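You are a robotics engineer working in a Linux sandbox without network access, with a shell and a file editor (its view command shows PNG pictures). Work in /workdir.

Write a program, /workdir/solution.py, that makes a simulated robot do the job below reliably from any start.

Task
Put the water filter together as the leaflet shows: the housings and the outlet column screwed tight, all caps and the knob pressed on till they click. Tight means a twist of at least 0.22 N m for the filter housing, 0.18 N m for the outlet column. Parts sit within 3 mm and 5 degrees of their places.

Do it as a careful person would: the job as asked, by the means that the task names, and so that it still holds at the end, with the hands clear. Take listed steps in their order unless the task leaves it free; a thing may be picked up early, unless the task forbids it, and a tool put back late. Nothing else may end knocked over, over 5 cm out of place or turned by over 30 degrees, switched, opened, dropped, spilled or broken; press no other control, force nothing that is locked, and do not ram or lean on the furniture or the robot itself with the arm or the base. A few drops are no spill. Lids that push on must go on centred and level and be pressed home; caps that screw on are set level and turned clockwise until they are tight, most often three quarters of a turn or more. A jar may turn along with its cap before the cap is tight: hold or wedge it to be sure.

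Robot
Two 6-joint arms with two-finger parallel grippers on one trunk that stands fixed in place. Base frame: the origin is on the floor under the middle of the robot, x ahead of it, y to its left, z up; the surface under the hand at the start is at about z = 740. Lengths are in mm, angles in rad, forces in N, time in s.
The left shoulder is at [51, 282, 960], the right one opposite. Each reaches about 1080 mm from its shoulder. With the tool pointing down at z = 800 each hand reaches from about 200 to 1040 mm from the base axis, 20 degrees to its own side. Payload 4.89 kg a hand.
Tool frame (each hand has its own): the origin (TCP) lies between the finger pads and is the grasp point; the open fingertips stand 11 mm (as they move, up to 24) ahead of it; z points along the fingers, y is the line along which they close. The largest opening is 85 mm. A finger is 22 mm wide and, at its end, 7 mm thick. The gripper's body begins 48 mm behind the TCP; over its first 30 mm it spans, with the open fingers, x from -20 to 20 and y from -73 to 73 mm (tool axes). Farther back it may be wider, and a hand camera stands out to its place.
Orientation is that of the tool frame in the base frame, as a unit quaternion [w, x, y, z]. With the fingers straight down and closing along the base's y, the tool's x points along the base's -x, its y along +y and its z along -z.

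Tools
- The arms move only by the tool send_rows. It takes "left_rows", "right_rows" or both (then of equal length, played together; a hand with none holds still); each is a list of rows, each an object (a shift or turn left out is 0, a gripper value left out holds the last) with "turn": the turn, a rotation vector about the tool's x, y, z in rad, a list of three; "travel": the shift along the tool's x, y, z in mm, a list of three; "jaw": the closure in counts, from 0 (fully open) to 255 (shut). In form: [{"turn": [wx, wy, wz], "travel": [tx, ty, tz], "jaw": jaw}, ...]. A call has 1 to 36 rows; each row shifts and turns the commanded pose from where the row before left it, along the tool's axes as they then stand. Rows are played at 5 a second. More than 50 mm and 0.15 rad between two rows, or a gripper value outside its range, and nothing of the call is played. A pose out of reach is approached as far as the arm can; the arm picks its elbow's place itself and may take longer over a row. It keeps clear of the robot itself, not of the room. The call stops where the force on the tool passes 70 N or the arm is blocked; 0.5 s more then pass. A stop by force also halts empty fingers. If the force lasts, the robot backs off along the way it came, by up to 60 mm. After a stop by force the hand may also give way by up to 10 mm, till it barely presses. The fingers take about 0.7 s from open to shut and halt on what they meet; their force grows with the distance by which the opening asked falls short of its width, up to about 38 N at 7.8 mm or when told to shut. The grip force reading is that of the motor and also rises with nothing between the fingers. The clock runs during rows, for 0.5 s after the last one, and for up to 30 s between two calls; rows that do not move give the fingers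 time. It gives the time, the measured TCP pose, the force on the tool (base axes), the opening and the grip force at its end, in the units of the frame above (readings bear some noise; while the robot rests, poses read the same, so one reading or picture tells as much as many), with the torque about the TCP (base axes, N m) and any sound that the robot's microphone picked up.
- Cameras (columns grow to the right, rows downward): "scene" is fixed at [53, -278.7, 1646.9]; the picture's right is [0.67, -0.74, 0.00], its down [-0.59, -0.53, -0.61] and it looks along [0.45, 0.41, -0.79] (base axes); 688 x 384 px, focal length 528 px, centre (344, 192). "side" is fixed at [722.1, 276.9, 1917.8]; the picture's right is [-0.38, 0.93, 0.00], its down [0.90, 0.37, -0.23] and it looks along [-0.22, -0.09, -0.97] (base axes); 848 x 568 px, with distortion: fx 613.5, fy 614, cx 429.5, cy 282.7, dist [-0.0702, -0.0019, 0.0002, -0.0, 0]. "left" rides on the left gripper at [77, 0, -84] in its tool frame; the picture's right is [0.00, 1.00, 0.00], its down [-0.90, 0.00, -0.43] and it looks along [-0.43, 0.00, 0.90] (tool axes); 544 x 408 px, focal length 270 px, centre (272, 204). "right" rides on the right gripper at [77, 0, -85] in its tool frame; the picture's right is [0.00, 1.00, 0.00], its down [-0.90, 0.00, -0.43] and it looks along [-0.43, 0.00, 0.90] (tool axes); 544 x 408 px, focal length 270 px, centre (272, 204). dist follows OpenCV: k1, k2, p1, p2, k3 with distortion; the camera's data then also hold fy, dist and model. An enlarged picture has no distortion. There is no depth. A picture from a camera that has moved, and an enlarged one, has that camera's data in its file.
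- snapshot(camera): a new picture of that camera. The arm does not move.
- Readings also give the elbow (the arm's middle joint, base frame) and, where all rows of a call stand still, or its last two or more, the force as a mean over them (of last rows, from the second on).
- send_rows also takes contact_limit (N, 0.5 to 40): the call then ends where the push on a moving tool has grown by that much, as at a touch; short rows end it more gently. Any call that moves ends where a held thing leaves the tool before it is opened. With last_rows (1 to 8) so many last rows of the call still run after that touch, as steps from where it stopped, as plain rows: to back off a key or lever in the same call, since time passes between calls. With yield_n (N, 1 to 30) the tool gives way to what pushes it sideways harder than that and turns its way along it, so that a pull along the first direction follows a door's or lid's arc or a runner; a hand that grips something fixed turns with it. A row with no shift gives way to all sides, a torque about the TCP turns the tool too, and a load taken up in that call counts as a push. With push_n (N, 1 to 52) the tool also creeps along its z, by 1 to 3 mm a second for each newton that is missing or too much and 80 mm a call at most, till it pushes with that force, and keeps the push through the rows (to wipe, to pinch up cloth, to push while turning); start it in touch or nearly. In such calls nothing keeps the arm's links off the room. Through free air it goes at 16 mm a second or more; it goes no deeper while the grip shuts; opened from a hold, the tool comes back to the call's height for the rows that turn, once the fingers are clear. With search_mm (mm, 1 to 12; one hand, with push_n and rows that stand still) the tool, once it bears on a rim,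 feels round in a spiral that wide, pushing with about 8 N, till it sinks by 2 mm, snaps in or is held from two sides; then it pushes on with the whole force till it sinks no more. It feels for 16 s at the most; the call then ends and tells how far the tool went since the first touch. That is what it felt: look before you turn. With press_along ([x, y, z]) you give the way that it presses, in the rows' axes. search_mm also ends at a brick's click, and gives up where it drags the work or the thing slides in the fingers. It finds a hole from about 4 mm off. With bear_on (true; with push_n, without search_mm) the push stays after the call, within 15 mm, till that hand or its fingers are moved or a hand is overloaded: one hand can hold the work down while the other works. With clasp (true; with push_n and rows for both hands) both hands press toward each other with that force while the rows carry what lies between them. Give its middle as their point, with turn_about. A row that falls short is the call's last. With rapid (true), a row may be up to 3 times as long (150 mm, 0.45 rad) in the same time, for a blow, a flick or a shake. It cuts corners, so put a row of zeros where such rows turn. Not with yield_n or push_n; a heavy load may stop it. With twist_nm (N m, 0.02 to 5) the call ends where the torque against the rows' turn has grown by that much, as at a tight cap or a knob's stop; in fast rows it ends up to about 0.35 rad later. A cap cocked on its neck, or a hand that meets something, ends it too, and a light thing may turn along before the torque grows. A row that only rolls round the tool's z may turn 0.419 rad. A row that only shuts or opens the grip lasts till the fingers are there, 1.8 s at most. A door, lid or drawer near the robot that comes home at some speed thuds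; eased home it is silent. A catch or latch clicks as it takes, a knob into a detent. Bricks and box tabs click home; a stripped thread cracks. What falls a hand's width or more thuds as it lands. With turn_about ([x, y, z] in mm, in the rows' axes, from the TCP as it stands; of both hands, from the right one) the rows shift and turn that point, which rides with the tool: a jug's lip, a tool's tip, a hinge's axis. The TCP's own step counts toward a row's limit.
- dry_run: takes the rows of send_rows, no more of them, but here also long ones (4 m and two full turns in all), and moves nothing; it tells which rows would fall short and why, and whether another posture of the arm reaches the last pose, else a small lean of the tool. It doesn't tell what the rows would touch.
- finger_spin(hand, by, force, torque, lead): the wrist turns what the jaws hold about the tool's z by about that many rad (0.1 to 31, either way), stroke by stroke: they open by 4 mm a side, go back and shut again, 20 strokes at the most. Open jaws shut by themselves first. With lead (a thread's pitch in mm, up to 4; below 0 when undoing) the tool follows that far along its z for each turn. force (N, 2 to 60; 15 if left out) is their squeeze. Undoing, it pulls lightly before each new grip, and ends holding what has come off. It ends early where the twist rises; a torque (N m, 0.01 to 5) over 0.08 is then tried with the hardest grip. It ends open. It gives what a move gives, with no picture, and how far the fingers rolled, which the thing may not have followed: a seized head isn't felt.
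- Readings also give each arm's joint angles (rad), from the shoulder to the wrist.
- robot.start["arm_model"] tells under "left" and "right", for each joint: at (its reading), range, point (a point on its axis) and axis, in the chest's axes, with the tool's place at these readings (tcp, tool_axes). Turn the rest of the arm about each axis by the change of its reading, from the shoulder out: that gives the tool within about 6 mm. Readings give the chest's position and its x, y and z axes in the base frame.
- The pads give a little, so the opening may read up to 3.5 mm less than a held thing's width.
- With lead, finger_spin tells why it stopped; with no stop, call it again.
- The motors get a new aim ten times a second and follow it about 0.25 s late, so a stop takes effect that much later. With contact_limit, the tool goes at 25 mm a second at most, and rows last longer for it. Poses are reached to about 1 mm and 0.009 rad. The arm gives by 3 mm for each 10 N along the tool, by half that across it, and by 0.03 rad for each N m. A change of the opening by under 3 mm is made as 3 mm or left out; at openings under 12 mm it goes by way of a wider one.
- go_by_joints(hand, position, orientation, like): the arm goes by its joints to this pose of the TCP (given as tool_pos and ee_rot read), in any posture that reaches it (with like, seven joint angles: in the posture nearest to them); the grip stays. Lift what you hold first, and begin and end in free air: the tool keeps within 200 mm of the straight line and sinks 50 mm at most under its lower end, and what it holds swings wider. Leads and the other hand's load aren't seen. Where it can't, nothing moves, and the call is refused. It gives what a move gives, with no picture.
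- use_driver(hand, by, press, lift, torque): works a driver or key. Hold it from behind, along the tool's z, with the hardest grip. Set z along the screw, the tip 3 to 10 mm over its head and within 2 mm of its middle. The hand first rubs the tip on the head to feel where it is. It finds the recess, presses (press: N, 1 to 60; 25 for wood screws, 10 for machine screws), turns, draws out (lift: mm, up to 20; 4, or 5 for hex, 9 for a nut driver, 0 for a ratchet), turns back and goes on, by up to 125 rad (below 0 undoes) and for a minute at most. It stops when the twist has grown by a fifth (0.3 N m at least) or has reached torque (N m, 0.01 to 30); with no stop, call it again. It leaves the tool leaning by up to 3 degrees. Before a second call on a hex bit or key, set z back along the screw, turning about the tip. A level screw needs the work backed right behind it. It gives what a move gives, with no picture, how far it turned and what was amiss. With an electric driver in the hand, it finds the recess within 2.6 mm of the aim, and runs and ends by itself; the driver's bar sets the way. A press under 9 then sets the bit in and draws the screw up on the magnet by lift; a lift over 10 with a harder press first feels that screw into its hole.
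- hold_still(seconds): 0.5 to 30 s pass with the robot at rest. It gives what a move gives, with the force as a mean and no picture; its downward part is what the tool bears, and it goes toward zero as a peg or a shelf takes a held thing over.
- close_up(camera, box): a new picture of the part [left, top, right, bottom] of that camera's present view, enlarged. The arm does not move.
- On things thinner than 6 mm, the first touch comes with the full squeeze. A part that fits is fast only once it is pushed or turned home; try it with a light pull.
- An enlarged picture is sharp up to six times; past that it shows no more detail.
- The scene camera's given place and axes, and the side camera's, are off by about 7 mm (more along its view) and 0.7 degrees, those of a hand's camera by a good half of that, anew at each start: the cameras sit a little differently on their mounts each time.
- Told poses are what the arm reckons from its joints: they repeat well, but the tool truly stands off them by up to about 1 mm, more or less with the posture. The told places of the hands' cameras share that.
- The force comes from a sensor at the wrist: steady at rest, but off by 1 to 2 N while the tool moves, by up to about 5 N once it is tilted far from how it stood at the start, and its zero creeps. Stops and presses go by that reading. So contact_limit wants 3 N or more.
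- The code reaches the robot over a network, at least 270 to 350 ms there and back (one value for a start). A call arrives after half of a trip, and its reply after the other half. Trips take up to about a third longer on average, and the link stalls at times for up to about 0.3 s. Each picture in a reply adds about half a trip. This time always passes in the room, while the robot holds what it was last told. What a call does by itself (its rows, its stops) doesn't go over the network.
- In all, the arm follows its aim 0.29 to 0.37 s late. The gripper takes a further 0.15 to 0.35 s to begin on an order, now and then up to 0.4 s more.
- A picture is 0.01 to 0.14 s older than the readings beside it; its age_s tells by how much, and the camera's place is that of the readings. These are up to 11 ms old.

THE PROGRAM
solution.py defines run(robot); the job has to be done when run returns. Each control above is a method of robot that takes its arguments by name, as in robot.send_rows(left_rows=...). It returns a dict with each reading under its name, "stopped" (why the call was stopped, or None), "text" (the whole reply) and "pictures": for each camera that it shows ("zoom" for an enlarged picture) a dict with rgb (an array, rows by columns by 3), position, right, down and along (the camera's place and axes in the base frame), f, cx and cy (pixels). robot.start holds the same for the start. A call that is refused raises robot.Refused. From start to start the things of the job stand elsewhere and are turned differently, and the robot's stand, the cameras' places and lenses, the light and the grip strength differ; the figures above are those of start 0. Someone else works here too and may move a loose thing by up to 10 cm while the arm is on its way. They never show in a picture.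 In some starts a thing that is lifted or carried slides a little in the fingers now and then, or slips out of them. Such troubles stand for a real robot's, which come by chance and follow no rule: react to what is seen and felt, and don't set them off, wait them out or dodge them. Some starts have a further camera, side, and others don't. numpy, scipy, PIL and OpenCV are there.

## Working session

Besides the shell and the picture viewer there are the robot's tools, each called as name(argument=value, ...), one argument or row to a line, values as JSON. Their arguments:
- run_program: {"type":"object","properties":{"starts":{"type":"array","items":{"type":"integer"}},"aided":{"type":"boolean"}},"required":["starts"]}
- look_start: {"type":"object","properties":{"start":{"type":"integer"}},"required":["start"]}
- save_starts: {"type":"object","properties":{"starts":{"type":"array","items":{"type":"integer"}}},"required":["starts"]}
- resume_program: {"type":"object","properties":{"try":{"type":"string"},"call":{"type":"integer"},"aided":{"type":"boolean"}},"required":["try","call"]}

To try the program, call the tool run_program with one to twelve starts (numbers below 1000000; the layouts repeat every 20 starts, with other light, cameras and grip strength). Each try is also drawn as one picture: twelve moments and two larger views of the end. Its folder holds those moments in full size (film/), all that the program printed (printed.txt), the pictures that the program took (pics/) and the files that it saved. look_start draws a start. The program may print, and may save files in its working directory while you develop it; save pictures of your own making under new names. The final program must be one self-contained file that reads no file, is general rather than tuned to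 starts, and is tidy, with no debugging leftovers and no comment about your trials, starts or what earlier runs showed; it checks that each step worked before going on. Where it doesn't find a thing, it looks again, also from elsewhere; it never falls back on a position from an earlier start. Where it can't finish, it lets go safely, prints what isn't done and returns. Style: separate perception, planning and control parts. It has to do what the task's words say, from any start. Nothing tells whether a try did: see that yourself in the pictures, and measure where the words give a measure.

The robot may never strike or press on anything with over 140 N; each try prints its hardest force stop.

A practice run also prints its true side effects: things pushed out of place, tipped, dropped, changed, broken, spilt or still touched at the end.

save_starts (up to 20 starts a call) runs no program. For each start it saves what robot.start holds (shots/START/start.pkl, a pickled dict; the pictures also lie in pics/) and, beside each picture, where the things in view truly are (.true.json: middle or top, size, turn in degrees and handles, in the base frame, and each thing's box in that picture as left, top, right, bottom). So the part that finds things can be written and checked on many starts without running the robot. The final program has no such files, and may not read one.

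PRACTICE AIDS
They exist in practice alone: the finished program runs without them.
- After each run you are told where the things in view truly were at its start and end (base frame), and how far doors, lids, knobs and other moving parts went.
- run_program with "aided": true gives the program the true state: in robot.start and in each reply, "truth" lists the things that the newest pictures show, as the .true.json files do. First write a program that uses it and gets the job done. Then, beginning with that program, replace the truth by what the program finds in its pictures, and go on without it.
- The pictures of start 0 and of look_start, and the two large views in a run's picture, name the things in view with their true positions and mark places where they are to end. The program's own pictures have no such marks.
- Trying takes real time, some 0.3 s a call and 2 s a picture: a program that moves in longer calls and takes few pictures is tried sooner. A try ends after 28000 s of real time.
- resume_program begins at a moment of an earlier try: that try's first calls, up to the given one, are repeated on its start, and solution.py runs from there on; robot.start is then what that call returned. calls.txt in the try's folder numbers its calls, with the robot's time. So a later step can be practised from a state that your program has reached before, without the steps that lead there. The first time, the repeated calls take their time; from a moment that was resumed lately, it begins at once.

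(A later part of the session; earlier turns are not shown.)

```bash
cd /workdir; sed -n 1,420p src/50_job.py
```

```text
# ======================================================================================
# Control: the job
# ======================================================================================

SURVEY_Z = 1100.0
SURVEY_PITCH = 0.12
MOST_ATTEMPTS = 9
SNAP_FORCE = 36.0


class Job:
    def __init__(self, robot):
        self.arms = {hand: Arm(robot, hand) for hand in HANDS}
        chest = Pose(np.array(robot.start["chest position"], float), np.array(robot.start["chest axes"], float).T)
        self.kinematics = {hand: Kinematics(robot.start["arm_model"][hand], chest) for hand in HANDS}
        self.scene = self.planner = self.tone = self.busy = None
        self.last_seen, self.mistaken = {}, []

    # ---- getting about ----

    def travel(self, arm, goal, opening=None, without=None):
        widest = round(max(arm.opening, opening or 0.0))
        body = loaded_skin(*arm.load) if arm.load else hand_skin(widest)
        if not arm.follow(self.planner.route(arm.hand, arm.aim, goal, body, without), opening):
            raise Setback(f"the {arm.hand} arm was held up: {arm.stopped or 'it fell short'}")

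    def park(self, arm):
        y = min(520.0, self.scene.left_wall - 230) if arm.hand == "left" else -480.0
        self.travel(arm, Pose(np.array([330.0, y, SURVEY_Z]), DOWN))

    def use(self, hand):
        """The arm of that hand, once the other is out of its way."""
        if self.busy not in (None, hand):
            self.park(self.arms[self.busy])
        self.busy = hand
        return self.arms[hand]

    # ---- finding things ----

    def overview(self):
        """Wide views of the whole table, from high over it."""
        def view_from(arm, x, y, roll=0.0):
            arm.move(Pose(np.array([x, y, SURVEY_Z]), turn((roll, 0, 0)) @ tool_rotation(0, SURVEY_PITCH)), 45.0)
            return arm.look()

        left, right = self.arms.values()
        views = [view_from(right, x, y) for x, y in ((380, -80), (600, -80), (600, -330), (380, -330))]
        inner = [view_from(left, x, 200) for x in (600, 380)]
        table = Survey(inner, {"left": table_tone(inner)}).table_top()
        y = min(480.0, table.at.p[1] + table.half[1] - 200)
        return views + inner + [view_from(left, x, y, 0.2) for x in (380, 600)]

    def calibration_views(self, arm):
        """Close views of the boss nearest to the arm, with the wrist turned, from two heights."""
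        shoulder = self.kinematics[arm.hand].points[0]
        bosses = [self.scene.base.to_world((x, 0, BOSS_TOP)) for x in BOSS_X]
        boss = bosses[1] if arm.hand == "left" else min(bosses, key=lambda p: flat_distance(p, shoulder))
        stations = []
        for heights, yaws in (((960, 930), (-1.5, 0, 1.5)), ((860, 885, 905), (1.5, 0, -1.5))):
            options = [[Pose(at_height(boss, z), tool_rotation(yaw)) for yaw in yaws] for z in heights]
            options = [[pose for pose, room in zip(poses, self.planner.clearance(arm.hand, poses, hand_skin(85))[0])
                        if room > 12] for poses in options]
            views = []
            for pose in max(options, key=len):
                self.travel(arm, pose)
                views += [arm.look(boss, size) for size in ((72, 200) if pose.p[2] > 920 else (72,))]
            stations.append(views)
        return stations

    def survey(self):
        """Finds the table and the base, calibrates the cameras on the base, then finds the parts."""
        views = self.overview()
        self.tone = {hand: table_tone([view for view in views if view.hand == hand]) for hand in HANDS}
        survey = Survey(views, self.tone)
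        table = survey.table_top()
        fit = survey.base(within(table, 0), BASE_MODEL)
        if fit is None or fit.support < LEAST_SUPPORT:
            raise NoWay("the filter's base is not to be seen")
        base = fit.pose
        survey.ignore(placed([SLAB], base))
        leaflets = survey.leaflets(table)
        self.scene = Scene(table, leaflets, base, survey.heights(table, leaflets + placed([SLAB], base)))
        self.planner, self.busy = Planner(self.scene, self.kinematics), "left"
        for hand in ("right", "left"):
            arm = self.use(hand)
            own = [view for view in views if view.hand == hand]
            arm.correction, base = calibrate(self.calibration_views(arm) + [[view] for view in own], base)
            for view in own:
                view.pose = view.told @ arm.correction
        survey = Survey(views, self.tone)
        table = survey.table_top()
        survey.ignore(placed([SLAB], base))
        leaflets = survey.leaflets(table)
        parts, heights = survey.kit(table, base, leaflets)
        self.scene = self.planner.scene = Scene(table, leaflets, base, heights)
        self.scene.add_kit(parts, heights)

    def look_round(self, points):
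        """Wide views of the table round the points, each by a hand that gets there."""
        views = []
        for point in points:
            for hand in sorted(HANDS, key=lambda h: (h == "left") == (point[1] < -120)):
                pose = self.planner.viewpoint(hand, point)
                if pose is not None:
                    with contextlib.suppress(NoWay):
                        arm = self.use(hand)
                        self.travel(arm, pose, None if arm.load else FULL_OPENING)
                        views.append(arm.look())
                    break
        return views

    def search(self, kind):
        """Looks for a part that is not where it was: first round that place, then all over the table."""
        near, table = self.last_seen.get(kind, self.scene.base.p), self.scene.table
        across = np.arange(self.scene.left_wall - 200, -450, -260)
        rounds = ([near + (dx, dy, 0) for dx, dy in ((70, 90), (-90, 0), (70, -90))],
                  [np.array([table.at.p[0] + dx, y, TABLE_Z]) for y in across for dx in (-170, 110)])
        views = []
        for points, reach in zip(rounds, (260.0, 2000.0)):
            views += self.look_round(points)
            if not views:
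                continue
            survey, known = Survey(views, self.tone), self.scene.things()
            survey.ignore(self.scene.on_table())
            expected = within(table, -10) * ramp(np.linalg.norm(GRID - at_height(near, TABLE_Z), axis=2), reach + 60, reach)
            expected *= np.where(self.scene.relief.heights > 45, 0.5, 1.0)
            found = [part for part in survey.find(kind, expected, known, fallen=True) if part.score > 0.12
                     and all(other.kind is not kind or flat_distance(other.middle, part.middle) > 12 for other in self.mistaken)]
            if found:
                self.scene.loose.append(found[0])
                return
        raise NoWay(f"the {kind.name} is not to be seen")

    def sight(self, arm, part):
        """Measures a loose part from over it; one that is not there is struck off."""
        kind = part.kind
        centre = np.mean([piece.at.to_world(piece.sphere[0]) for piece in part.pieces], 0) if kind is SPOUT else part.middle
        view = arm.look(centre, 150 if kind is SPOUT else 1.1 * math.hypot(2 * kind.radius, kind.height) + 30)
        fit = fit_part(part, [view], 10.0, self.scene.things(part))
        if fit.support < LEAST_SUPPORT:
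            self.scene.loose.remove(part)
            self.mistaken.append(part)
            self.last_seen[kind] = part.middle
            raise Setback(f"the {kind.name} is not where it was")
        part.pose = fit.pose

    def sight_load(self, arm):
        """Measures how the part lies in the fingers."""
        kind, hold = arm.load
        size = 150 if kind is SPOUT else math.hypot(2 * kind.radius, 0.7 * kind.height) + 22
        fit = fit_held(arm.look(arm.carried.middle, size), arm.pose, kind, hold)
        if fit.support < LEAST_SUPPORT or not self.grips(arm):
            raise Setback(f"the {kind.name} has slipped")
        arm.load = kind, fit.pose

    def sight_guide(self, arm, step):
        """The base's pose as the guide of this step shows it; None if the guide is not where it was."""
        base, stack = self.scene.base, self.scene.assembly(step.x)
        view = arm.look(seat_pose(base, step, step.entry).p, 2 * step.guide.radius + 50)
        others = placed([piece for piece in self.scene.assembly() if all(piece is not own for own in stack)], base)
        whole, guide = fit_guide(view, base, stack, step.guide, others + arm.carried.pieces)
        if whole.support < LEAST_SUPPORT or flat_distance(whole.pose.p, base.p) > 5:
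            return None
        self.scene.base = Pose(at_height(whole.pose.p, TABLE_Z), base.R)
        return Pose(at_height(guide.p, TABLE_Z), base.R)

    def find_base(self):
        """Looks for the base round where it was."""
        near, views = self.scene.base.p, []
        allowed = np.linalg.norm(GRID - at_height(near, TABLE_Z), axis=2) < 220
        for offsets in (((40, 90), (40, -90)), ((-90, 0), (140, 0))):
            views += self.look_round([near + (dx, dy, 0) for dx, dy in offsets])
            fit = Survey(views, self.tone).base(allowed, self.scene.assembly()) if views else None
            if fit is not None and fit.support >= LEAST_SUPPORT:
                self.scene.base = Pose(at_height(fit.pose.p, TABLE_Z), fit.pose.R)
                return
        raise Setback("the filter's base is not to be seen")

    # ---- handling ----

    @staticmethod
    def grips(arm):
        kind = arm.load[0]
        return kind.width - 4.5 < arm.opening < kind.width + 3

    def take(self, transfer):
        """Picks the part up; tells False if it stands so far from where it was thought that a new plan is needed."""
        arm, part, kind = self.use(transfer.hand), transfer.part, transfer.part.kind
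        rise = approach_rise(part)
        self.travel(arm, transfer.pick.shifted(UP * rise), transfer.opening)
        self.sight(arm, part)
        pick = min(tools_for(kind, part.pose, transfer.hold), key=lambda tool: np.linalg.norm(tool.R - transfer.pick.R))
        if flat_distance(pick.p, transfer.pick.p) > 6:
            return False
        arm.move(pick.shifted(UP * rise))
        if arm.lower(rise, 10.0, 5.0) and arm.pose.p[2] > pick.p[2] + 2.5:
            arm.rise(rise)
            raise Setback(f"the fingers met something on the way to the {kind.name}")
        arm.settle(pick, 0.7 if kind.holder else 1.3)
        off = arm.pose.inverse() @ pick
        hold = Pose(off.p * (1, 0, 1), turn(turn_of(off.R) * (0, 1, 0))) @ transfer.hold
        arm.set_opening(kind.width - kind.squash if kind.squash else 0.0)
        arm.load, arm.heard = (kind, hold), ""
        if not self.grips(arm):
            arm.load = None
            arm.set_opening(transfer.opening)
            arm.rise(rise)
            raise Setback(f"the fingers missed the {kind.name}")
        self.scene.loose.remove(part)
        self.last_seen[kind] = part.middle
        arm.rise(RAISE)
        return True

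    def carry(self, arm, goal):
        start = arm.carried.middle
        try:
            self.travel(arm, goal)
        finally:
            self.last_seen[arm.load[0]] = (start + arm.carried.middle) / 2 if not arm.stopped else arm.carried.middle
        self.sight_load(arm)

    def release(self, arm, spare=11.0):
        kind, arm.load = arm.load[0], None
        arm.set_opening(kind.width + spare)

    def put_down(self, arm, place):
        """Stands or lays the held part on the table at a planned tool pose."""
        kind, planned = arm.load
        goal = place @ planned
        self.carry(arm, place.shifted(UP * RAISE))
        hold = arm.load[1]
        rotation = turn_onto(place.R @ hold.axis, goal.axis) @ place.R
        place = Pose(goal.p - rotation @ hold.p, rotation)
        arm.move(place.shifted(UP * RAISE))
        arm.lower(RAISE - 10, 8.0, 5.0) or arm.lower(15.0, 5.0, 2.5)
        part = arm.carried
        if part.level > 8:
            arm.rise(RAISE)
            raise Setback(f"something is in the way of the {kind.name}")
        self.release(arm, 16.0)
        self.scene.loose.append(Part(kind, Pose(at_height(part.pose.p, goal.p[2]), goal.R)))
        arm.rise(RAISE + 20)

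    def insert(self, arm, step, base):
        """Brings the held part onto its guide and down as far as it goes lightly; tells whether it went on."""
        hold, seat = arm.load[1], seat_pose(base, step, step.entry + 4)
        rotation = seat.R @ hold.R.T if step.kind is SPOUT else turn_onto(arm.aim.R @ hold.axis, UP) @ arm.aim.R
        start = Pose(seat.p - rotation @ hold.p, rotation)
        arm.move(Pose(at_height(start.p, arm.aim.p[2]), rotation))
        if not arm.lower(arm.aim.p[2] - start.p[2], 8.0, 5.0):
            arm.settle(start, 0.35, hold.p)
            arm.lower(step.entry + 4 - step.rest + 3)
        depth = min((step.entry - step.rest) / 2, 6.0)
        if step.kind is SEAL:
            return abs(self.foot(arm) - step.rest) < 3.5
        if step.entry - depth < self.foot(arm) < step.entry + 2.5 and not step.kind.is_ring:
            arm.push(10.0, 1.0, search_mm=3)
        elif step.fixing == "slide" and self.foot(arm) > step.seat + 2:
            arm.push(14.0, 1.0 + (self.foot(arm) - step.seat) / 14)
        return self.foot(arm) < (step.seat + 2.5 if step.fixing == "slide" else step.entry - depth)

    @staticmethod
    def foot(arm):
        return arm.carried.pose.p[2] - TABLE_Z

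    def press(self, arm, step, force):
        """Presses on the part's top with the fingertips; tells how far over its seat the part then stands."""
        touch = self.planner.touch(arm.hand, step, arm.aim)
        self.travel(arm, touch.shifted(UP * 30), step.spread)
        arm.settle(touch.shifted(UP * 30), 0.6 if step.spread else 2.0)
        if arm.lower(36.0, 5.0) and force:
            arm.push(force, 2.0)
            arm.rise(6.0)
            arm.lower(16.0, 5.0, 2.0)
        height = arm.pose.p[2] - touch.p[2]
        arm.rise(30.0)
        return height

    def screw(self, arm, step):
        """Turns the part, which stands on its thread between the fingers, until it is tight."""
        arm.load = None
        turns = (step.rest - step.seat + 1) / step.lead * 2 * math.pi
        tight = any(arm.spin(by, step.lead, step.torque) for by in (min(turns, 30.0), 5.0, 5.0, 5.0))
        arm.rise(RAISE)
        height = self.press(arm, step, 0.0)
        if not tight or abs(height) > 2.5:
            raise NoWay(f"the {step.kind.name} does not screw home")

    def align_spout(self, arm, step, hold):
        """Turns the fitted spout until it points to the base's labelled side."""
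        part = Part(SPOUT, seat_pose(self.scene.base, step, step.seat))
        for _ in range(3):
            seat = seat_pose(self.scene.base, step, step.seat)
            part.pose = fit_part(part, [arm.look(seat.to_world((36, 0, 20)), 150)], 3.0, self.scene.things()).pose
            if abs(wrap(yaw_of(part.pose.R[:, 0]) - yaw_of(seat.R[:, 0]))) < 0.04:
                return
            arm.move((part.pose @ hold.inverse()).shifted(UP * RAISE))
            arm.lower(RAISE, 10.0, 5.0)
            arm.set_opening(0.0)
            arm.move(Pose(part.pose.p, seat.R) @ hold.inverse())
            arm.set_opening(SPOUT.width + 11)
            arm.rise(RAISE)
            part.pose = seat

    def mount(self, arm, step):
        """Brings the held part onto its guide."""
        for _ in range(4):
            cost, place = self.planner.best_mount(arm.hand, step, arm.load[1], None)
            if not np.isfinite(cost):
                break
            hover = place.shifted(UP * hover_rise(step, arm.load[1], self.planner.stack_top(step)))
            self.carry(arm, hover)
            base = self.sight_guide(arm, step)
            if base is None:
                self.find_base()
                self.use(arm.hand)
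            elif self.insert(arm, step, base):
                self.last_seen[step.kind] = arm.carried.middle
                return
            else:
                arm.move(Pose(at_height(arm.aim.p, hover.p[2]), arm.aim.R), 15.0)
        raise Setback(f"the {step.kind.name} does not go on")

    def fix(self, arm, step):
        """Presses or screws home the part that is on its guide, and checks it; tells False if it is not there."""
        kind, hold = step.kind, arm.load and arm.load[1]
        if step.fixing == "screw":
            self.screw(arm, step)
            return True
        if arm.load:
            if step.fixing == "snap":
                arm.push(SNAP_FORCE, 2.4)
            self.release(arm, 8.0 if kind.aside else 11.0)
            arm.rise(RAISE)
        if kind is SPOUT and hold:
            self.align_spout(arm, step, hold)
        if step.fixing in ("snap", "press"):
            height = self.press(arm, step, 12.0 if step.fixing == "press" else 0.0 if "snap" in arm.heard else 45.0)
            if height > 2.0:
                arm.heard = ""
                raise Setback(f"the {kind.name} is not home")
            return height > -2.5
        return True

    def recover(self):
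        """Leaves the hand empty: a part that is still held is stood on a free spot."""
        arm = self.arms[self.busy]
        if arm.load and self.grips(arm):
            with contextlib.suppress(Setback):
                self.sight_load(arm)
                self.put_down(arm, self.planner.setting_down(arm.hand, *arm.load, arm.pose.p))
        if arm.load:
            self.release(arm)

    def fetch(self, step):
        """Takes a part one transfer on; tells whether it is then on its guide."""
        if not any(part.kind is step.kind for part in self.scene.loose):
            self.search(step.kind)
        transfer = self.planner.transfer(step, [part for part in self.scene.loose if part.kind is step.kind], self.busy)
        if not self.take(transfer):
            return False
        if transfer.staged:
            self.put_down(self.arms[transfer.hand], transfer.place)
        else:
            self.mount(self.arms[transfer.hand], step)
        return not transfer.staged

    def do(self, step):
        on_guide = False
        for _ in range(MOST_ATTEMPTS):
            try:
                on_guide = on_guide or self.fetch(step)
                on_guide = on_guide and self.fix(self.arms[self.busy], step)
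                if on_guide:
                    self.scene.fitted.append(Part(step.kind, seat_pose(Pose(np.zeros(3)), step, step.seat)))
                    return
            except Setback as setback:
                print(f"Trying again: {setback}.")
                if not on_guide:
                    self.recover()
        raise NoWay(f"the {step.kind.name} could not be fitted")

    def withdraw(self):
        """Lets go of what is held and takes the hand clear of the work."""
        if self.planner is not None:
            with contextlib.suppress(Setback, NoWay):
                self.recover()
            with contextlib.suppress(Setback, NoWay):
                self.park(self.arms[self.busy])
```

```bash
cd /workdir; cat src/20_vision.py src/22_colour.py src/26_measure.py src/28_scene.py
```

```text
# ======================================================================================
# Perception: pictures, and fitting the kit's solids to their edges
# ======================================================================================

LEAST_SUPPORT, SURE_SUPPORT = 0.3, 0.55
FINE_BLUR = 1.2


def sample(image, uv, border=cv2.BORDER_REPLICATE):
    """Bilinear values of an image at pixel positions of any shape."""
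    flat = uv.reshape(-1, 2).astype(np.float32)
    count = len(flat)
    grid = np.resize(flat, (max(1, -(-count // 1024)), 1024, 2))
    values = cv2.remap(image, grid[..., 0], grid[..., 1], cv2.INTER_LINEAR, borderMode=border)
    return values.reshape((-1,) + image.shape[2:])[:count].reshape(uv.shape[:-1] + image.shape[2:])


class View:
    """A hand camera's picture. told is the camera's reported pose, pose the corrected one."""

    def __init__(self, picture, hand, correction, hand_pieces=()):
        axes = np.array([picture["right"], picture["down"], picture["along"]], float).T
        self.told = Pose(np.array(picture["position"], float), Rotation.from_matrix(axes).as_matrix())
        self.pose = self.told @ correction
        self.hand, self.hand_pieces = hand, list(hand_pieces)
        self.rgb = np.asarray(picture["rgb"])
        self.f = float(picture["f"])
        self.centre = np.array([picture["cx"], picture["cy"]], float) - 0.5
        self.size = np.array(self.rgb.shape[1::-1])
        self._gradients = {}

    def project(self, points, pose=None):
        q = (pose or self.pose).to_local(points)
        return self.centre + self.f * q[..., :2] / np.maximum(q[..., 2:], 1.0)

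    def contains(self, uv, margin=3):
        return ((uv >= margin) & (uv <= self.size - 1 - margin)).all(-1)

    def pixel_size(self, point):
        return max(self.pose.to_local(point)[2], 20.0) / self.f

    def gradients(self, blur):
        """Colour gradients (rows, columns, 3) along u and v, in units of their noise."""
        if blur not in self._gradients:
            smooth = cv2.GaussianBlur(np.sqrt(self.rgb.astype(np.float32) + 6), (0, 0), blur)
            gu, gv = cv2.Sobel(smooth, -1, 1, 0, ksize=1), cv2.Sobel(smooth, -1, 0, 1, ksize=1)
            noise = np.median(np.linalg.norm(gu[::3, ::3], axis=2)) + 0.03 / blur
            self._gradients = {key: kept for key, kept in self._gradients.items() if key == FINE_BLUR}
            self._gradients[blur] = gu / noise, gv / noise
        return self._gradients[blur]

    def hidden(self, points, pieces, margin):
        """Which points are out of sight behind the pieces."""
        toward = self.pose.p - points
        length = np.linalg.norm(toward, axis=1, keepdims=True)
        steps = np.r_[np.arange(1.0, 9.0, 1.0), np.arange(10.0, length.max(initial=12.0) - 15, 2.5)]
        steps = steps[steps > 4 * margin]
        ray = points[:, None] + np.minimum(steps[None, :], length - 15)[..., None] * (toward / length)[:, None]
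        return (distance_to(pieces, ray, limit=margin + 1) < margin).any(1)

    def outline(self, pieces, others=(), step_px=5.0):
        """The visible edge points of the pieces, and their tangents."""
        points, tangents = [], []
        for piece in pieces:
            step = step_px * self.pixel_size(piece.at.to_world(piece.sphere[0]))
            p, t = piece.edges(piece.at.to_local(self.pose.p), step)
            points.append(piece.at.to_world(p))
            tangents.append(t @ piece.at.R.T)
        points, tangents = np.concatenate(points), np.concatenate(tangents)
        keep = self.contains(self.project(points))
        keep[keep] = ~self.hidden(points[keep], pieces, -0.1)
        keep[keep] = ~self.hidden(points[keep], list(others) + self.hand_pieces, 0.3)
        return points[keep], tangents[keep]

    def normals(self, points, tangents):
        uv = self.project(points)
        along = unit(self.project(points + 0.1 * tangents) - uv + 1e-9)
        return uv, np.stack([along[:, 1], -along[:, 0]], 1)

    def edge_strength(self, uv, normals, blur, smear=(0.0,)):
        """How strongly the colour changes along the normals and not across them."""
        gu, gv = self.gradients(blur)
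        nu, nv = normals[..., :1], normals[..., 1:]
        tangents = np.concatenate([-nv, nu], -1)
        du = sum(sample(gu, uv + s * tangents) for s in smear) / len(smear)
        dv = sum(sample(gv, uv + s * tangents) for s in smear) / len(smear)
        along = np.linalg.norm(du * nu + dv * nv, axis=-1)
        across = np.linalg.norm(dv * nu - du * nv, axis=-1)
        return np.maximum(along - across, 0) * self.contains(uv, 1)

    def best_shift(self, points, tangents, reach_px):
        """The shift in the picture that lays the edge points best on edges, and its score."""
        stride = max(1, len(points) // 150)
        uv, normals = self.normals(points[::stride], tangents[::stride])
        shift, score = np.zeros(2), 0.0
        spacing = max(1.0, round(reach_px / 14))
        for reach, step in ((reach_px, spacing), (1.5 * spacing, max(0.5, spacing / 3))):
            line = step * np.arange(-math.ceil(reach / step), math.ceil(reach / step) + 1)
            shifts = shift + np.stack(np.meshgrid(line, line), -1).reshape(-1, 2)
            strength = self.edge_strength(uv + shifts[:, None], normals[None], max(FINE_BLUR, round(0.7 * step, 1)))
            scores = (strength / (strength + 8)).mean(1)
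            shift, score = shifts[scores.argmax()], scores.max()
        return shift, score

    def match_edges(self, points, tangents, window):
        """For each point the nearest clear edge along its normal: pixel, normal and weight."""
        uv, normals = self.normals(points, tangents)
        offsets = np.arange(-window - 0.5, window + 0.51, 0.5)
        lines = uv[:, None] + offsets[None, :, None] * normals[:, None]
        strength = self.edge_strength(lines, normals[:, None], FINE_BLUR, (-2.0, 0.0, 2.0))
        before, here, after = strength[:, :-2], strength[:, 1:-1], strength[:, 2:]
        peaks = here * (here >= before) * (here > after) * np.exp(-0.5 * (offsets[1:-1] / window) ** 2)
        rows, best = np.arange(len(uv)), peaks.argmax(1)
        a, b, c = before[rows, best], here[rows, best], after[rows, best]
        found = offsets[1:-1][best] + 0.25 * np.clip((c - a) / np.maximum(2 * b - a - c, 1e-6), -1, 1)
        weight = np.clip((b - 1.5) / 5, 0, 1) * (peaks[rows, best] > 0)
        return uv + found[:, None] * normals, normals, weight


@dataclass
class Fit:
    """A fitted pose, the share of its outline that lies on edges, and its size against the model's."""
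    pose: Pose
    support: float = 0.0
    scale: float = 1.0


def solve_motion(fit, guess, sigma, frame, sightings, noise):
    """One step toward the fit that lays model points on their matched edges.

    sigma tells how far its place, turn and size may differ from the guess.
    """
    pose = fit.pose
    offset = np.r_[frame.T @ (pose.p - guess.p), frame.T @ turn_of(pose.R @ guess.R.T), fit.scale - 1]
    normal_matrix, gradient = np.diag(1 / sigma ** 2), -offset / sigma ** 2
    for view, points, spokes, (edges, normals, weight) in sightings:
        uv = view.project(points)
        error = dot(edges - uv, normals)
        moves = [*frame.T, *(np.cross(axis, points - pose.p) for axis in frame.T), spokes]
        slope = np.stack([dot(view.project(points + 1e-3 * move) - uv, normals) / 1e-3 for move in moves], 1)
        weight = weight / (1 + (error / noise) ** 2) / 0.5 ** 2 * min(1.0, 60 / max(len(points), 1))
        normal_matrix += slope.T @ (slope * weight[:, None])
        gradient += slope.T @ (error * weight)
    step = np.linalg.solve(normal_matrix, gradient)
    return Fit(Pose(pose.p + frame @ step[:3], turn(frame @ step[3:6]) @ pose.R), 0.0, fit.scale + step[6])


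def fit_solid(views, model, guesses, sigma, reach, others=(), frame=np.eye(3), size_sigma=0.005):
    """Fit a rigid model to the edges in the views.

    The best of the guesses, shifted by up to reach mm in the first view, is refined; sigma holds
    how freely it moves along and about the axes of frame. others may hide it.
    """
    sigma = np.maximum(np.r_[sigma, size_sigma], 1e-5)
    first, best = views[0], None
    for guess in guesses:
        points, tangents = first.outline(placed(model, guess), others)
        if len(points) >= 8:
            shift, score = first.best_shift(points, tangents, reach / first.pixel_size(points.mean(0)))
            if best is None or score > best[0]:
                best = score, guess, points, shift
    if best is None:
        return Fit(guesses[0])
    _, guess, points, shift = best
    fit, local = Fit(guess), np.tile(guess.to_local(points), (2, 1))
    centre = local.mean(0)
    aims = np.tile(first.project(points) + shift, (2, 1)), np.repeat(np.eye(2), len(points), 0), 0.05 + 0 * local[:, 0]
    for _ in range(2):
        fit = solve_motion(fit, guess, sigma, frame, [(first, fit.pose.to_world(local), 0 * local, aims)], 1e4)

    def sighting(view, local, tangents, window):
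        points = fit.pose.to_world(centre + fit.scale * (local - centre))
        return view, points, (local - centre) @ fit.pose.R.T, view.match_edges(points, tangents @ fit.pose.R.T, window)

    for window, rounds in ((4.0, 2), (2.5, 3), (1.5, 3)):
        outlines = [(view, *view.outline(placed(model, fit.pose), others)) for view in views]
        outlines = [(view, fit.pose.to_local(p), t @ fit.pose.R) for view, p, t in outlines if len(p)]
        for _ in range(rounds):
            fit = solve_motion(fit, guess, sigma, frame, [sighting(*o, window) for o in outlines], window / 2)
    if outlines:
        fit.support = float(np.concatenate([sighting(*o, 1.5)[3][2] for o in outlines]).mean())
    return fit


# --------------------------------------------------------------------------------------
# Perception: colours, and telling a part by its looks
# --------------------------------------------------------------------------------------

def ramp(value, zero, one):
    return np.clip((value - zero) / (one - zero), 0, 1)


def tones(rgb):
    """Greenness, warmth and lightness of each pixel, on a log scale."""
    log = np.log(cv2.GaussianBlur(rgb.astype(np.float32), (0, 0), 0.8) + 8)
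    return log[..., 1] - (log[..., 0] + log[..., 2]) / 2, log[..., 0] - log[..., 2], log.mean(2)


def table_tone(views):
    """Greenness and warmth of the table top as one camera shows it."""
    green, warm, light = (np.concatenate([t[::3, ::3].ravel() for t in group])
                          for group in zip(*(tones(view.rgb) for view in views)))
    chosen = (light > np.percentile(light, 45)) & (green > np.percentile(green, 70))
    return np.median(green[chosen]), np.median(warm[chosen])


def colour_masks(view, tone):
    """For each named colour how well each pixel matches it, judged against the table's tone."""
    green, warm, light = tones(view.rgb)
    green, warm = green - tone[0], warm - tone[1]
    table = ramp(np.hypot(green / 0.03, warm / 0.12), 1.9, 0.9)
    bare = light[table > 0.9]
    light = light - (np.median(bare) if bare.size > 5000 else np.percentile(light, 70))
    grey = ramp(green, -0.025, -0.055) * ramp(green, -0.2, -0.14) * ramp(np.abs(warm), 0.3, 0.2)
    shaded = ramp(np.hypot((green - 0.035) / 0.03, (warm - 0.12) / 0.12), 1.9, 0.9) * ramp(light, -0.3, -0.5)
    table = np.maximum(table * ramp(light, -1.2, -0.9), shaded * ramp(light, -1.4, -1.1))
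    masks = {
        "table": table,
        "blue": ramp(warm, -0.4, -0.65),
        "bluish": ramp(warm, -0.15, -0.3) * ramp(green, -0.03, -0.07),
        "clear": ramp(warm, -0.08, -0.18) * ramp(green, -0.1, -0.07) * ramp(warm, -0.65, -0.4),
        "green": ramp(green, 0.12, 0.25) * ramp(np.abs(warm), 0.6, 0.4),
        "yellow": ramp(warm, 0.4, 0.8) * ramp(green, -0.02, 0.1),
        "red": ramp(warm, 0.3, 0.6) * ramp(green, -0.15, -0.25),
        "black": grey * ramp(light, -0.45, -1.05),
        "white": grey * ramp(light, -0.65, -0.3) * ramp(warm, -0.09, -0.04),
        "chrome": ramp(np.hypot(green / 0.03, warm / 0.07), 0.8, 1.7) * ramp(light, -1.4, -1.1)
        * ramp(np.abs(warm - 0.1), 0.3, 0.2) * ramp(green, 0.02, 0.0),
    }
    masks["mirror"] = np.maximum(masks["chrome"], ramp(np.hypot(green / 0.08, warm / 0.25), 1.5, 1.0))
    return {name: mask.astype(np.float16) for name, mask in masks.items()}


def silhouette(view, pieces):
    """1 for the pixels that the pieces cover."""
    total = np.zeros(view.rgb.shape[:2], np.uint8)

    def filled(points):
        mask = np.zeros_like(total)
        points = points[view.pose.to_local(points)[:, 2] > 8]
        if len(points):
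            cv2.fillConvexPoly(mask, cv2.convexHull((8 * view.project(points)).round().astype(np.int32)), 1, shift=3)
        return mask

    for piece in pieces:
        mask = filled(piece.at.to_world(piece.corners))
        if isinstance(piece, Round) and piece.bore:
            foot, top = (filled(piece.at.to_world(circle(piece.bore, h, 24))) for h in piece.span)
            mask &= 1 - (foot & top)
        total |= mask
    return total


def widened(mask, pixels):
    return cv2.distanceTransform(1 - mask, cv2.DIST_L2, 3) <= pixels


def unhidden(view, pieces):
    return ~widened(silhouette(view, pieces), 3 * view.f / LENS_F)


def jointly(scores):
    return np.prod(np.maximum(scores, 0), axis=0) ** (1 / len(scores))


def likeness(part, views, masks, clear):
    """How well the part's colours fill its outline, and end there, in the views' clear pixels."""
    sums = np.zeros((len(part.kind.patches), 4))
    for view, colours, usable in zip(views, masks, clear):
        pixel = view.pixel_size(part.middle)
        whole = silhouette(view, part.pieces)
        beyond = usable & ~widened(whole, 1.0 + 1.5 / pixel)
        for row, patch in zip(sums, part.kind.patches):
            piece = Round(((patch.radius, patch.low), (patch.radius, patch.high)), patch.bore, at=part.pose)
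            area = whole if len(sums) == 1 else silhouette(view, [piece])
            inside, around = (area > 0) & usable, widened(area, 7.0 / pixel) & beyond
            colour = np.float32(colours[patch.colour])
            row += np.array([colour[inside].sum(), inside.sum(), colour[around].sum(), around.sum()]) * pixel ** 2
    stands_out = np.array([patch.stands_out for patch in part.kind.patches])
    return float(jointly(sums[:, 0] / (sums[:, 1] + 10) - stands_out * sums[:, 2] / (sums[:, 3] + 10)))


# --------------------------------------------------------------------------------------
# Perception: close measurements
# --------------------------------------------------------------------------------------

def calibrate(stations, base):
    """A hand camera's true pose on its mount, relative to the told one, from views of the bosses.

    stations are lists of views taken with the TCP at one place; base is roughly known.
    """
    sightings = []
    for station, views in enumerate(stations):
        for view, boss in itertools.product(views, BOSSES):
            if view.contains(view.project(base.to_world(boss.at.p + UP * BOSS_TOP)), 20):
                fit = fit_solid([view], [boss], [base], (10, 10, 5, 0, 0, 0), 12, size_sigma=0)
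                points, tangents = view.outline(placed([boss], fit.pose))
                if fit.support > 0.45:
                    sightings.append((view, station, fit.pose.to_local(points), view.match_edges(points, tangents, 1.5)))

    def unpack(x):
        return Pose(x[:3], turn(x[3:6])), Pose(base.p + [x[6], x[7], 0], turn(UP * x[8]) @ base.R), x[9:].reshape(-1, 3)

    def residuals(x):
        correction, pose, offsets = unpack(x)
        terms = [x[:3] / 5, x[3:6] / 0.008, x[6:9] / (20, 20, 0.1), x[9:] / 0.25]
        for view, station, points, (edges, normals, weight) in sightings:
            error = dot(view.project(pose.to_world(points) + offsets[station], view.told @ correction) - edges, normals)
            terms.append(error / np.sqrt(1 + np.abs(error)) * np.sqrt(weight * 30 / len(error)) / 0.4)
        return np.concatenate(terms)

    return unpack(least_squares(residuals, np.zeros(9 + 3 * len(stations))).x)[:2]


def fit_held(view, tool, kind, hold):
    """Where a held part lies in the tool's frame; it is taken to have stayed unless it has clearly slid."""
    model = placed(kind.model, hold)
    if kind.squash:
        model = [replace(piece, squash=1 - kind.squash / kind.width) for piece in model]
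    droop = 0.08 if kind.aside else 0.006
    twist = 0.1 if kind is SPOUT else 0.04 if kind.aside else 0.0
    size_sigma = 0.03 if kind.squash else 0.005
    fit = fit_solid([view], model, [tool], (0.4, 0.4, 0.5, droop, 0.015, twist), 3.0, (), tool.R, size_sigma)
    if fit.support < SURE_SUPPORT or np.linalg.norm(fit.pose.p - tool.p) > 1.3:
        guesses = [tool @ Pose(np.zeros(3), turn((0.0, tilt, 0.0))) for tilt in (0.0, -0.1, 0.1, -0.22, 0.22)]
        slid = fit_solid([view], model, guesses, (2.5, 0.6, 5.0, droop, 0.1, twist), 10.0, (), tool.R, size_sigma)
        fit = slid if slid.support > fit.support - 0.05 else fit
    return replace(fit, pose=tool.inverse() @ fit.pose @ hold)


def fit_guide(view, base, stack, guide, others):
    """The base's pose as the stack at one place shows it, and as the guide on top alone does."""
    whole = fit_solid([view], stack, [base], (6, 6, 0.4, 0, 0, 0), 12.0, others)
    if any(guide is piece for piece in BASE_MODEL):
        return whole, whole.pose
    wider = placed([piece for piece in stack if piece.radius > guide.radius + 1], whole.pose)
    alone = fit_solid([view], [guide], [whole.pose], (1, 1, 0.3, 0, 0, 0), 1.2, others + wider)
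    return whole, alone.pose if alone.support > LEAST_SUPPORT else whole.pose


class Scene:
    """What is known of the workplace. The poses of the fitted parts are in the base's frame."""
    ROBOT_STAND = [block((-200, 165), (-510, 510), (0, 799))] + [
        rod((51, side * 282, 799), (51, side * 282, 1030), 76.0) for side in (-1, 1)]

    def __init__(self, table, leaflets, base, heights):
        self.table, self.base = table, base
        depth, length, _ = table.half
        walls = [block((depth, depth + 200), (-2000, 2000), (0, 1500)),
                 block((-2000, 2000), (length, length + 200), (0, 1500))]
        self.leaflets, self.left_wall = leaflets, table.at.p[1] + length
        self.walls = placed(walls, table.at)
        self.relief, self.rail = Relief(heights), []
        self.loose, self.fitted = [], []

    def add_kit(self, parts, heights):
        """Takes in the parts found; what covers the table round those in holders is the low holder."""
        self.loose = list(parts)
        for part in parts:
            if part.kind.holder:
                reach, height = part.kind.holder
                near = np.linalg.norm((GRID - part.pose.p)[..., :2], axis=2) < reach
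                heights = np.where(near, np.minimum(heights, height), heights)
        self.relief = Relief(heights)
        rings = np.array([part.pose.p for part in parts if part.kind.is_ring])
        if len(rings) > 2:
            middle = rings.mean(0)
            frame = upright(middle, 0.0, yaw_of(np.linalg.svd(rings - middle)[2][0]))
            along = frame.to_local(rings)[:, 0]
            self.rail = placed([block((along.min() - 35, along.max() + 35), (-7, 7), (0, SEAL.rest))], frame)

    def assembly(self, x=None):
        """The pieces on the base in its own frame; with x, those at that place only."""
        pieces = BASE_MODEL + [piece for part in self.fitted for piece in part.pieces]
        return [piece for piece in pieces if x is None or flat_distance(piece.at.p, (x, 0)) < 1]

    def on_table(self, without=None):
        loose = [piece for part in self.loose if part is not without for piece in part.pieces]
        return self.leaflets + placed(self.assembly(), self.base) + loose

    def things(self, without=None):
        return self.walls + self.on_table(without)

    def ground(self):
        """The solids that fingertips may come close to from above."""
        return [self.table, self.relief] + self.rail + placed([SLAB], self.base)

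    @contextlib.contextmanager
    def supposing(self, part, instead):
        """For a while, the scene with a loose part put elsewhere."""
        loose, self.loose = self.loose, [instead if other is part else other for other in self.loose]
        yield
        self.loose = loose
```

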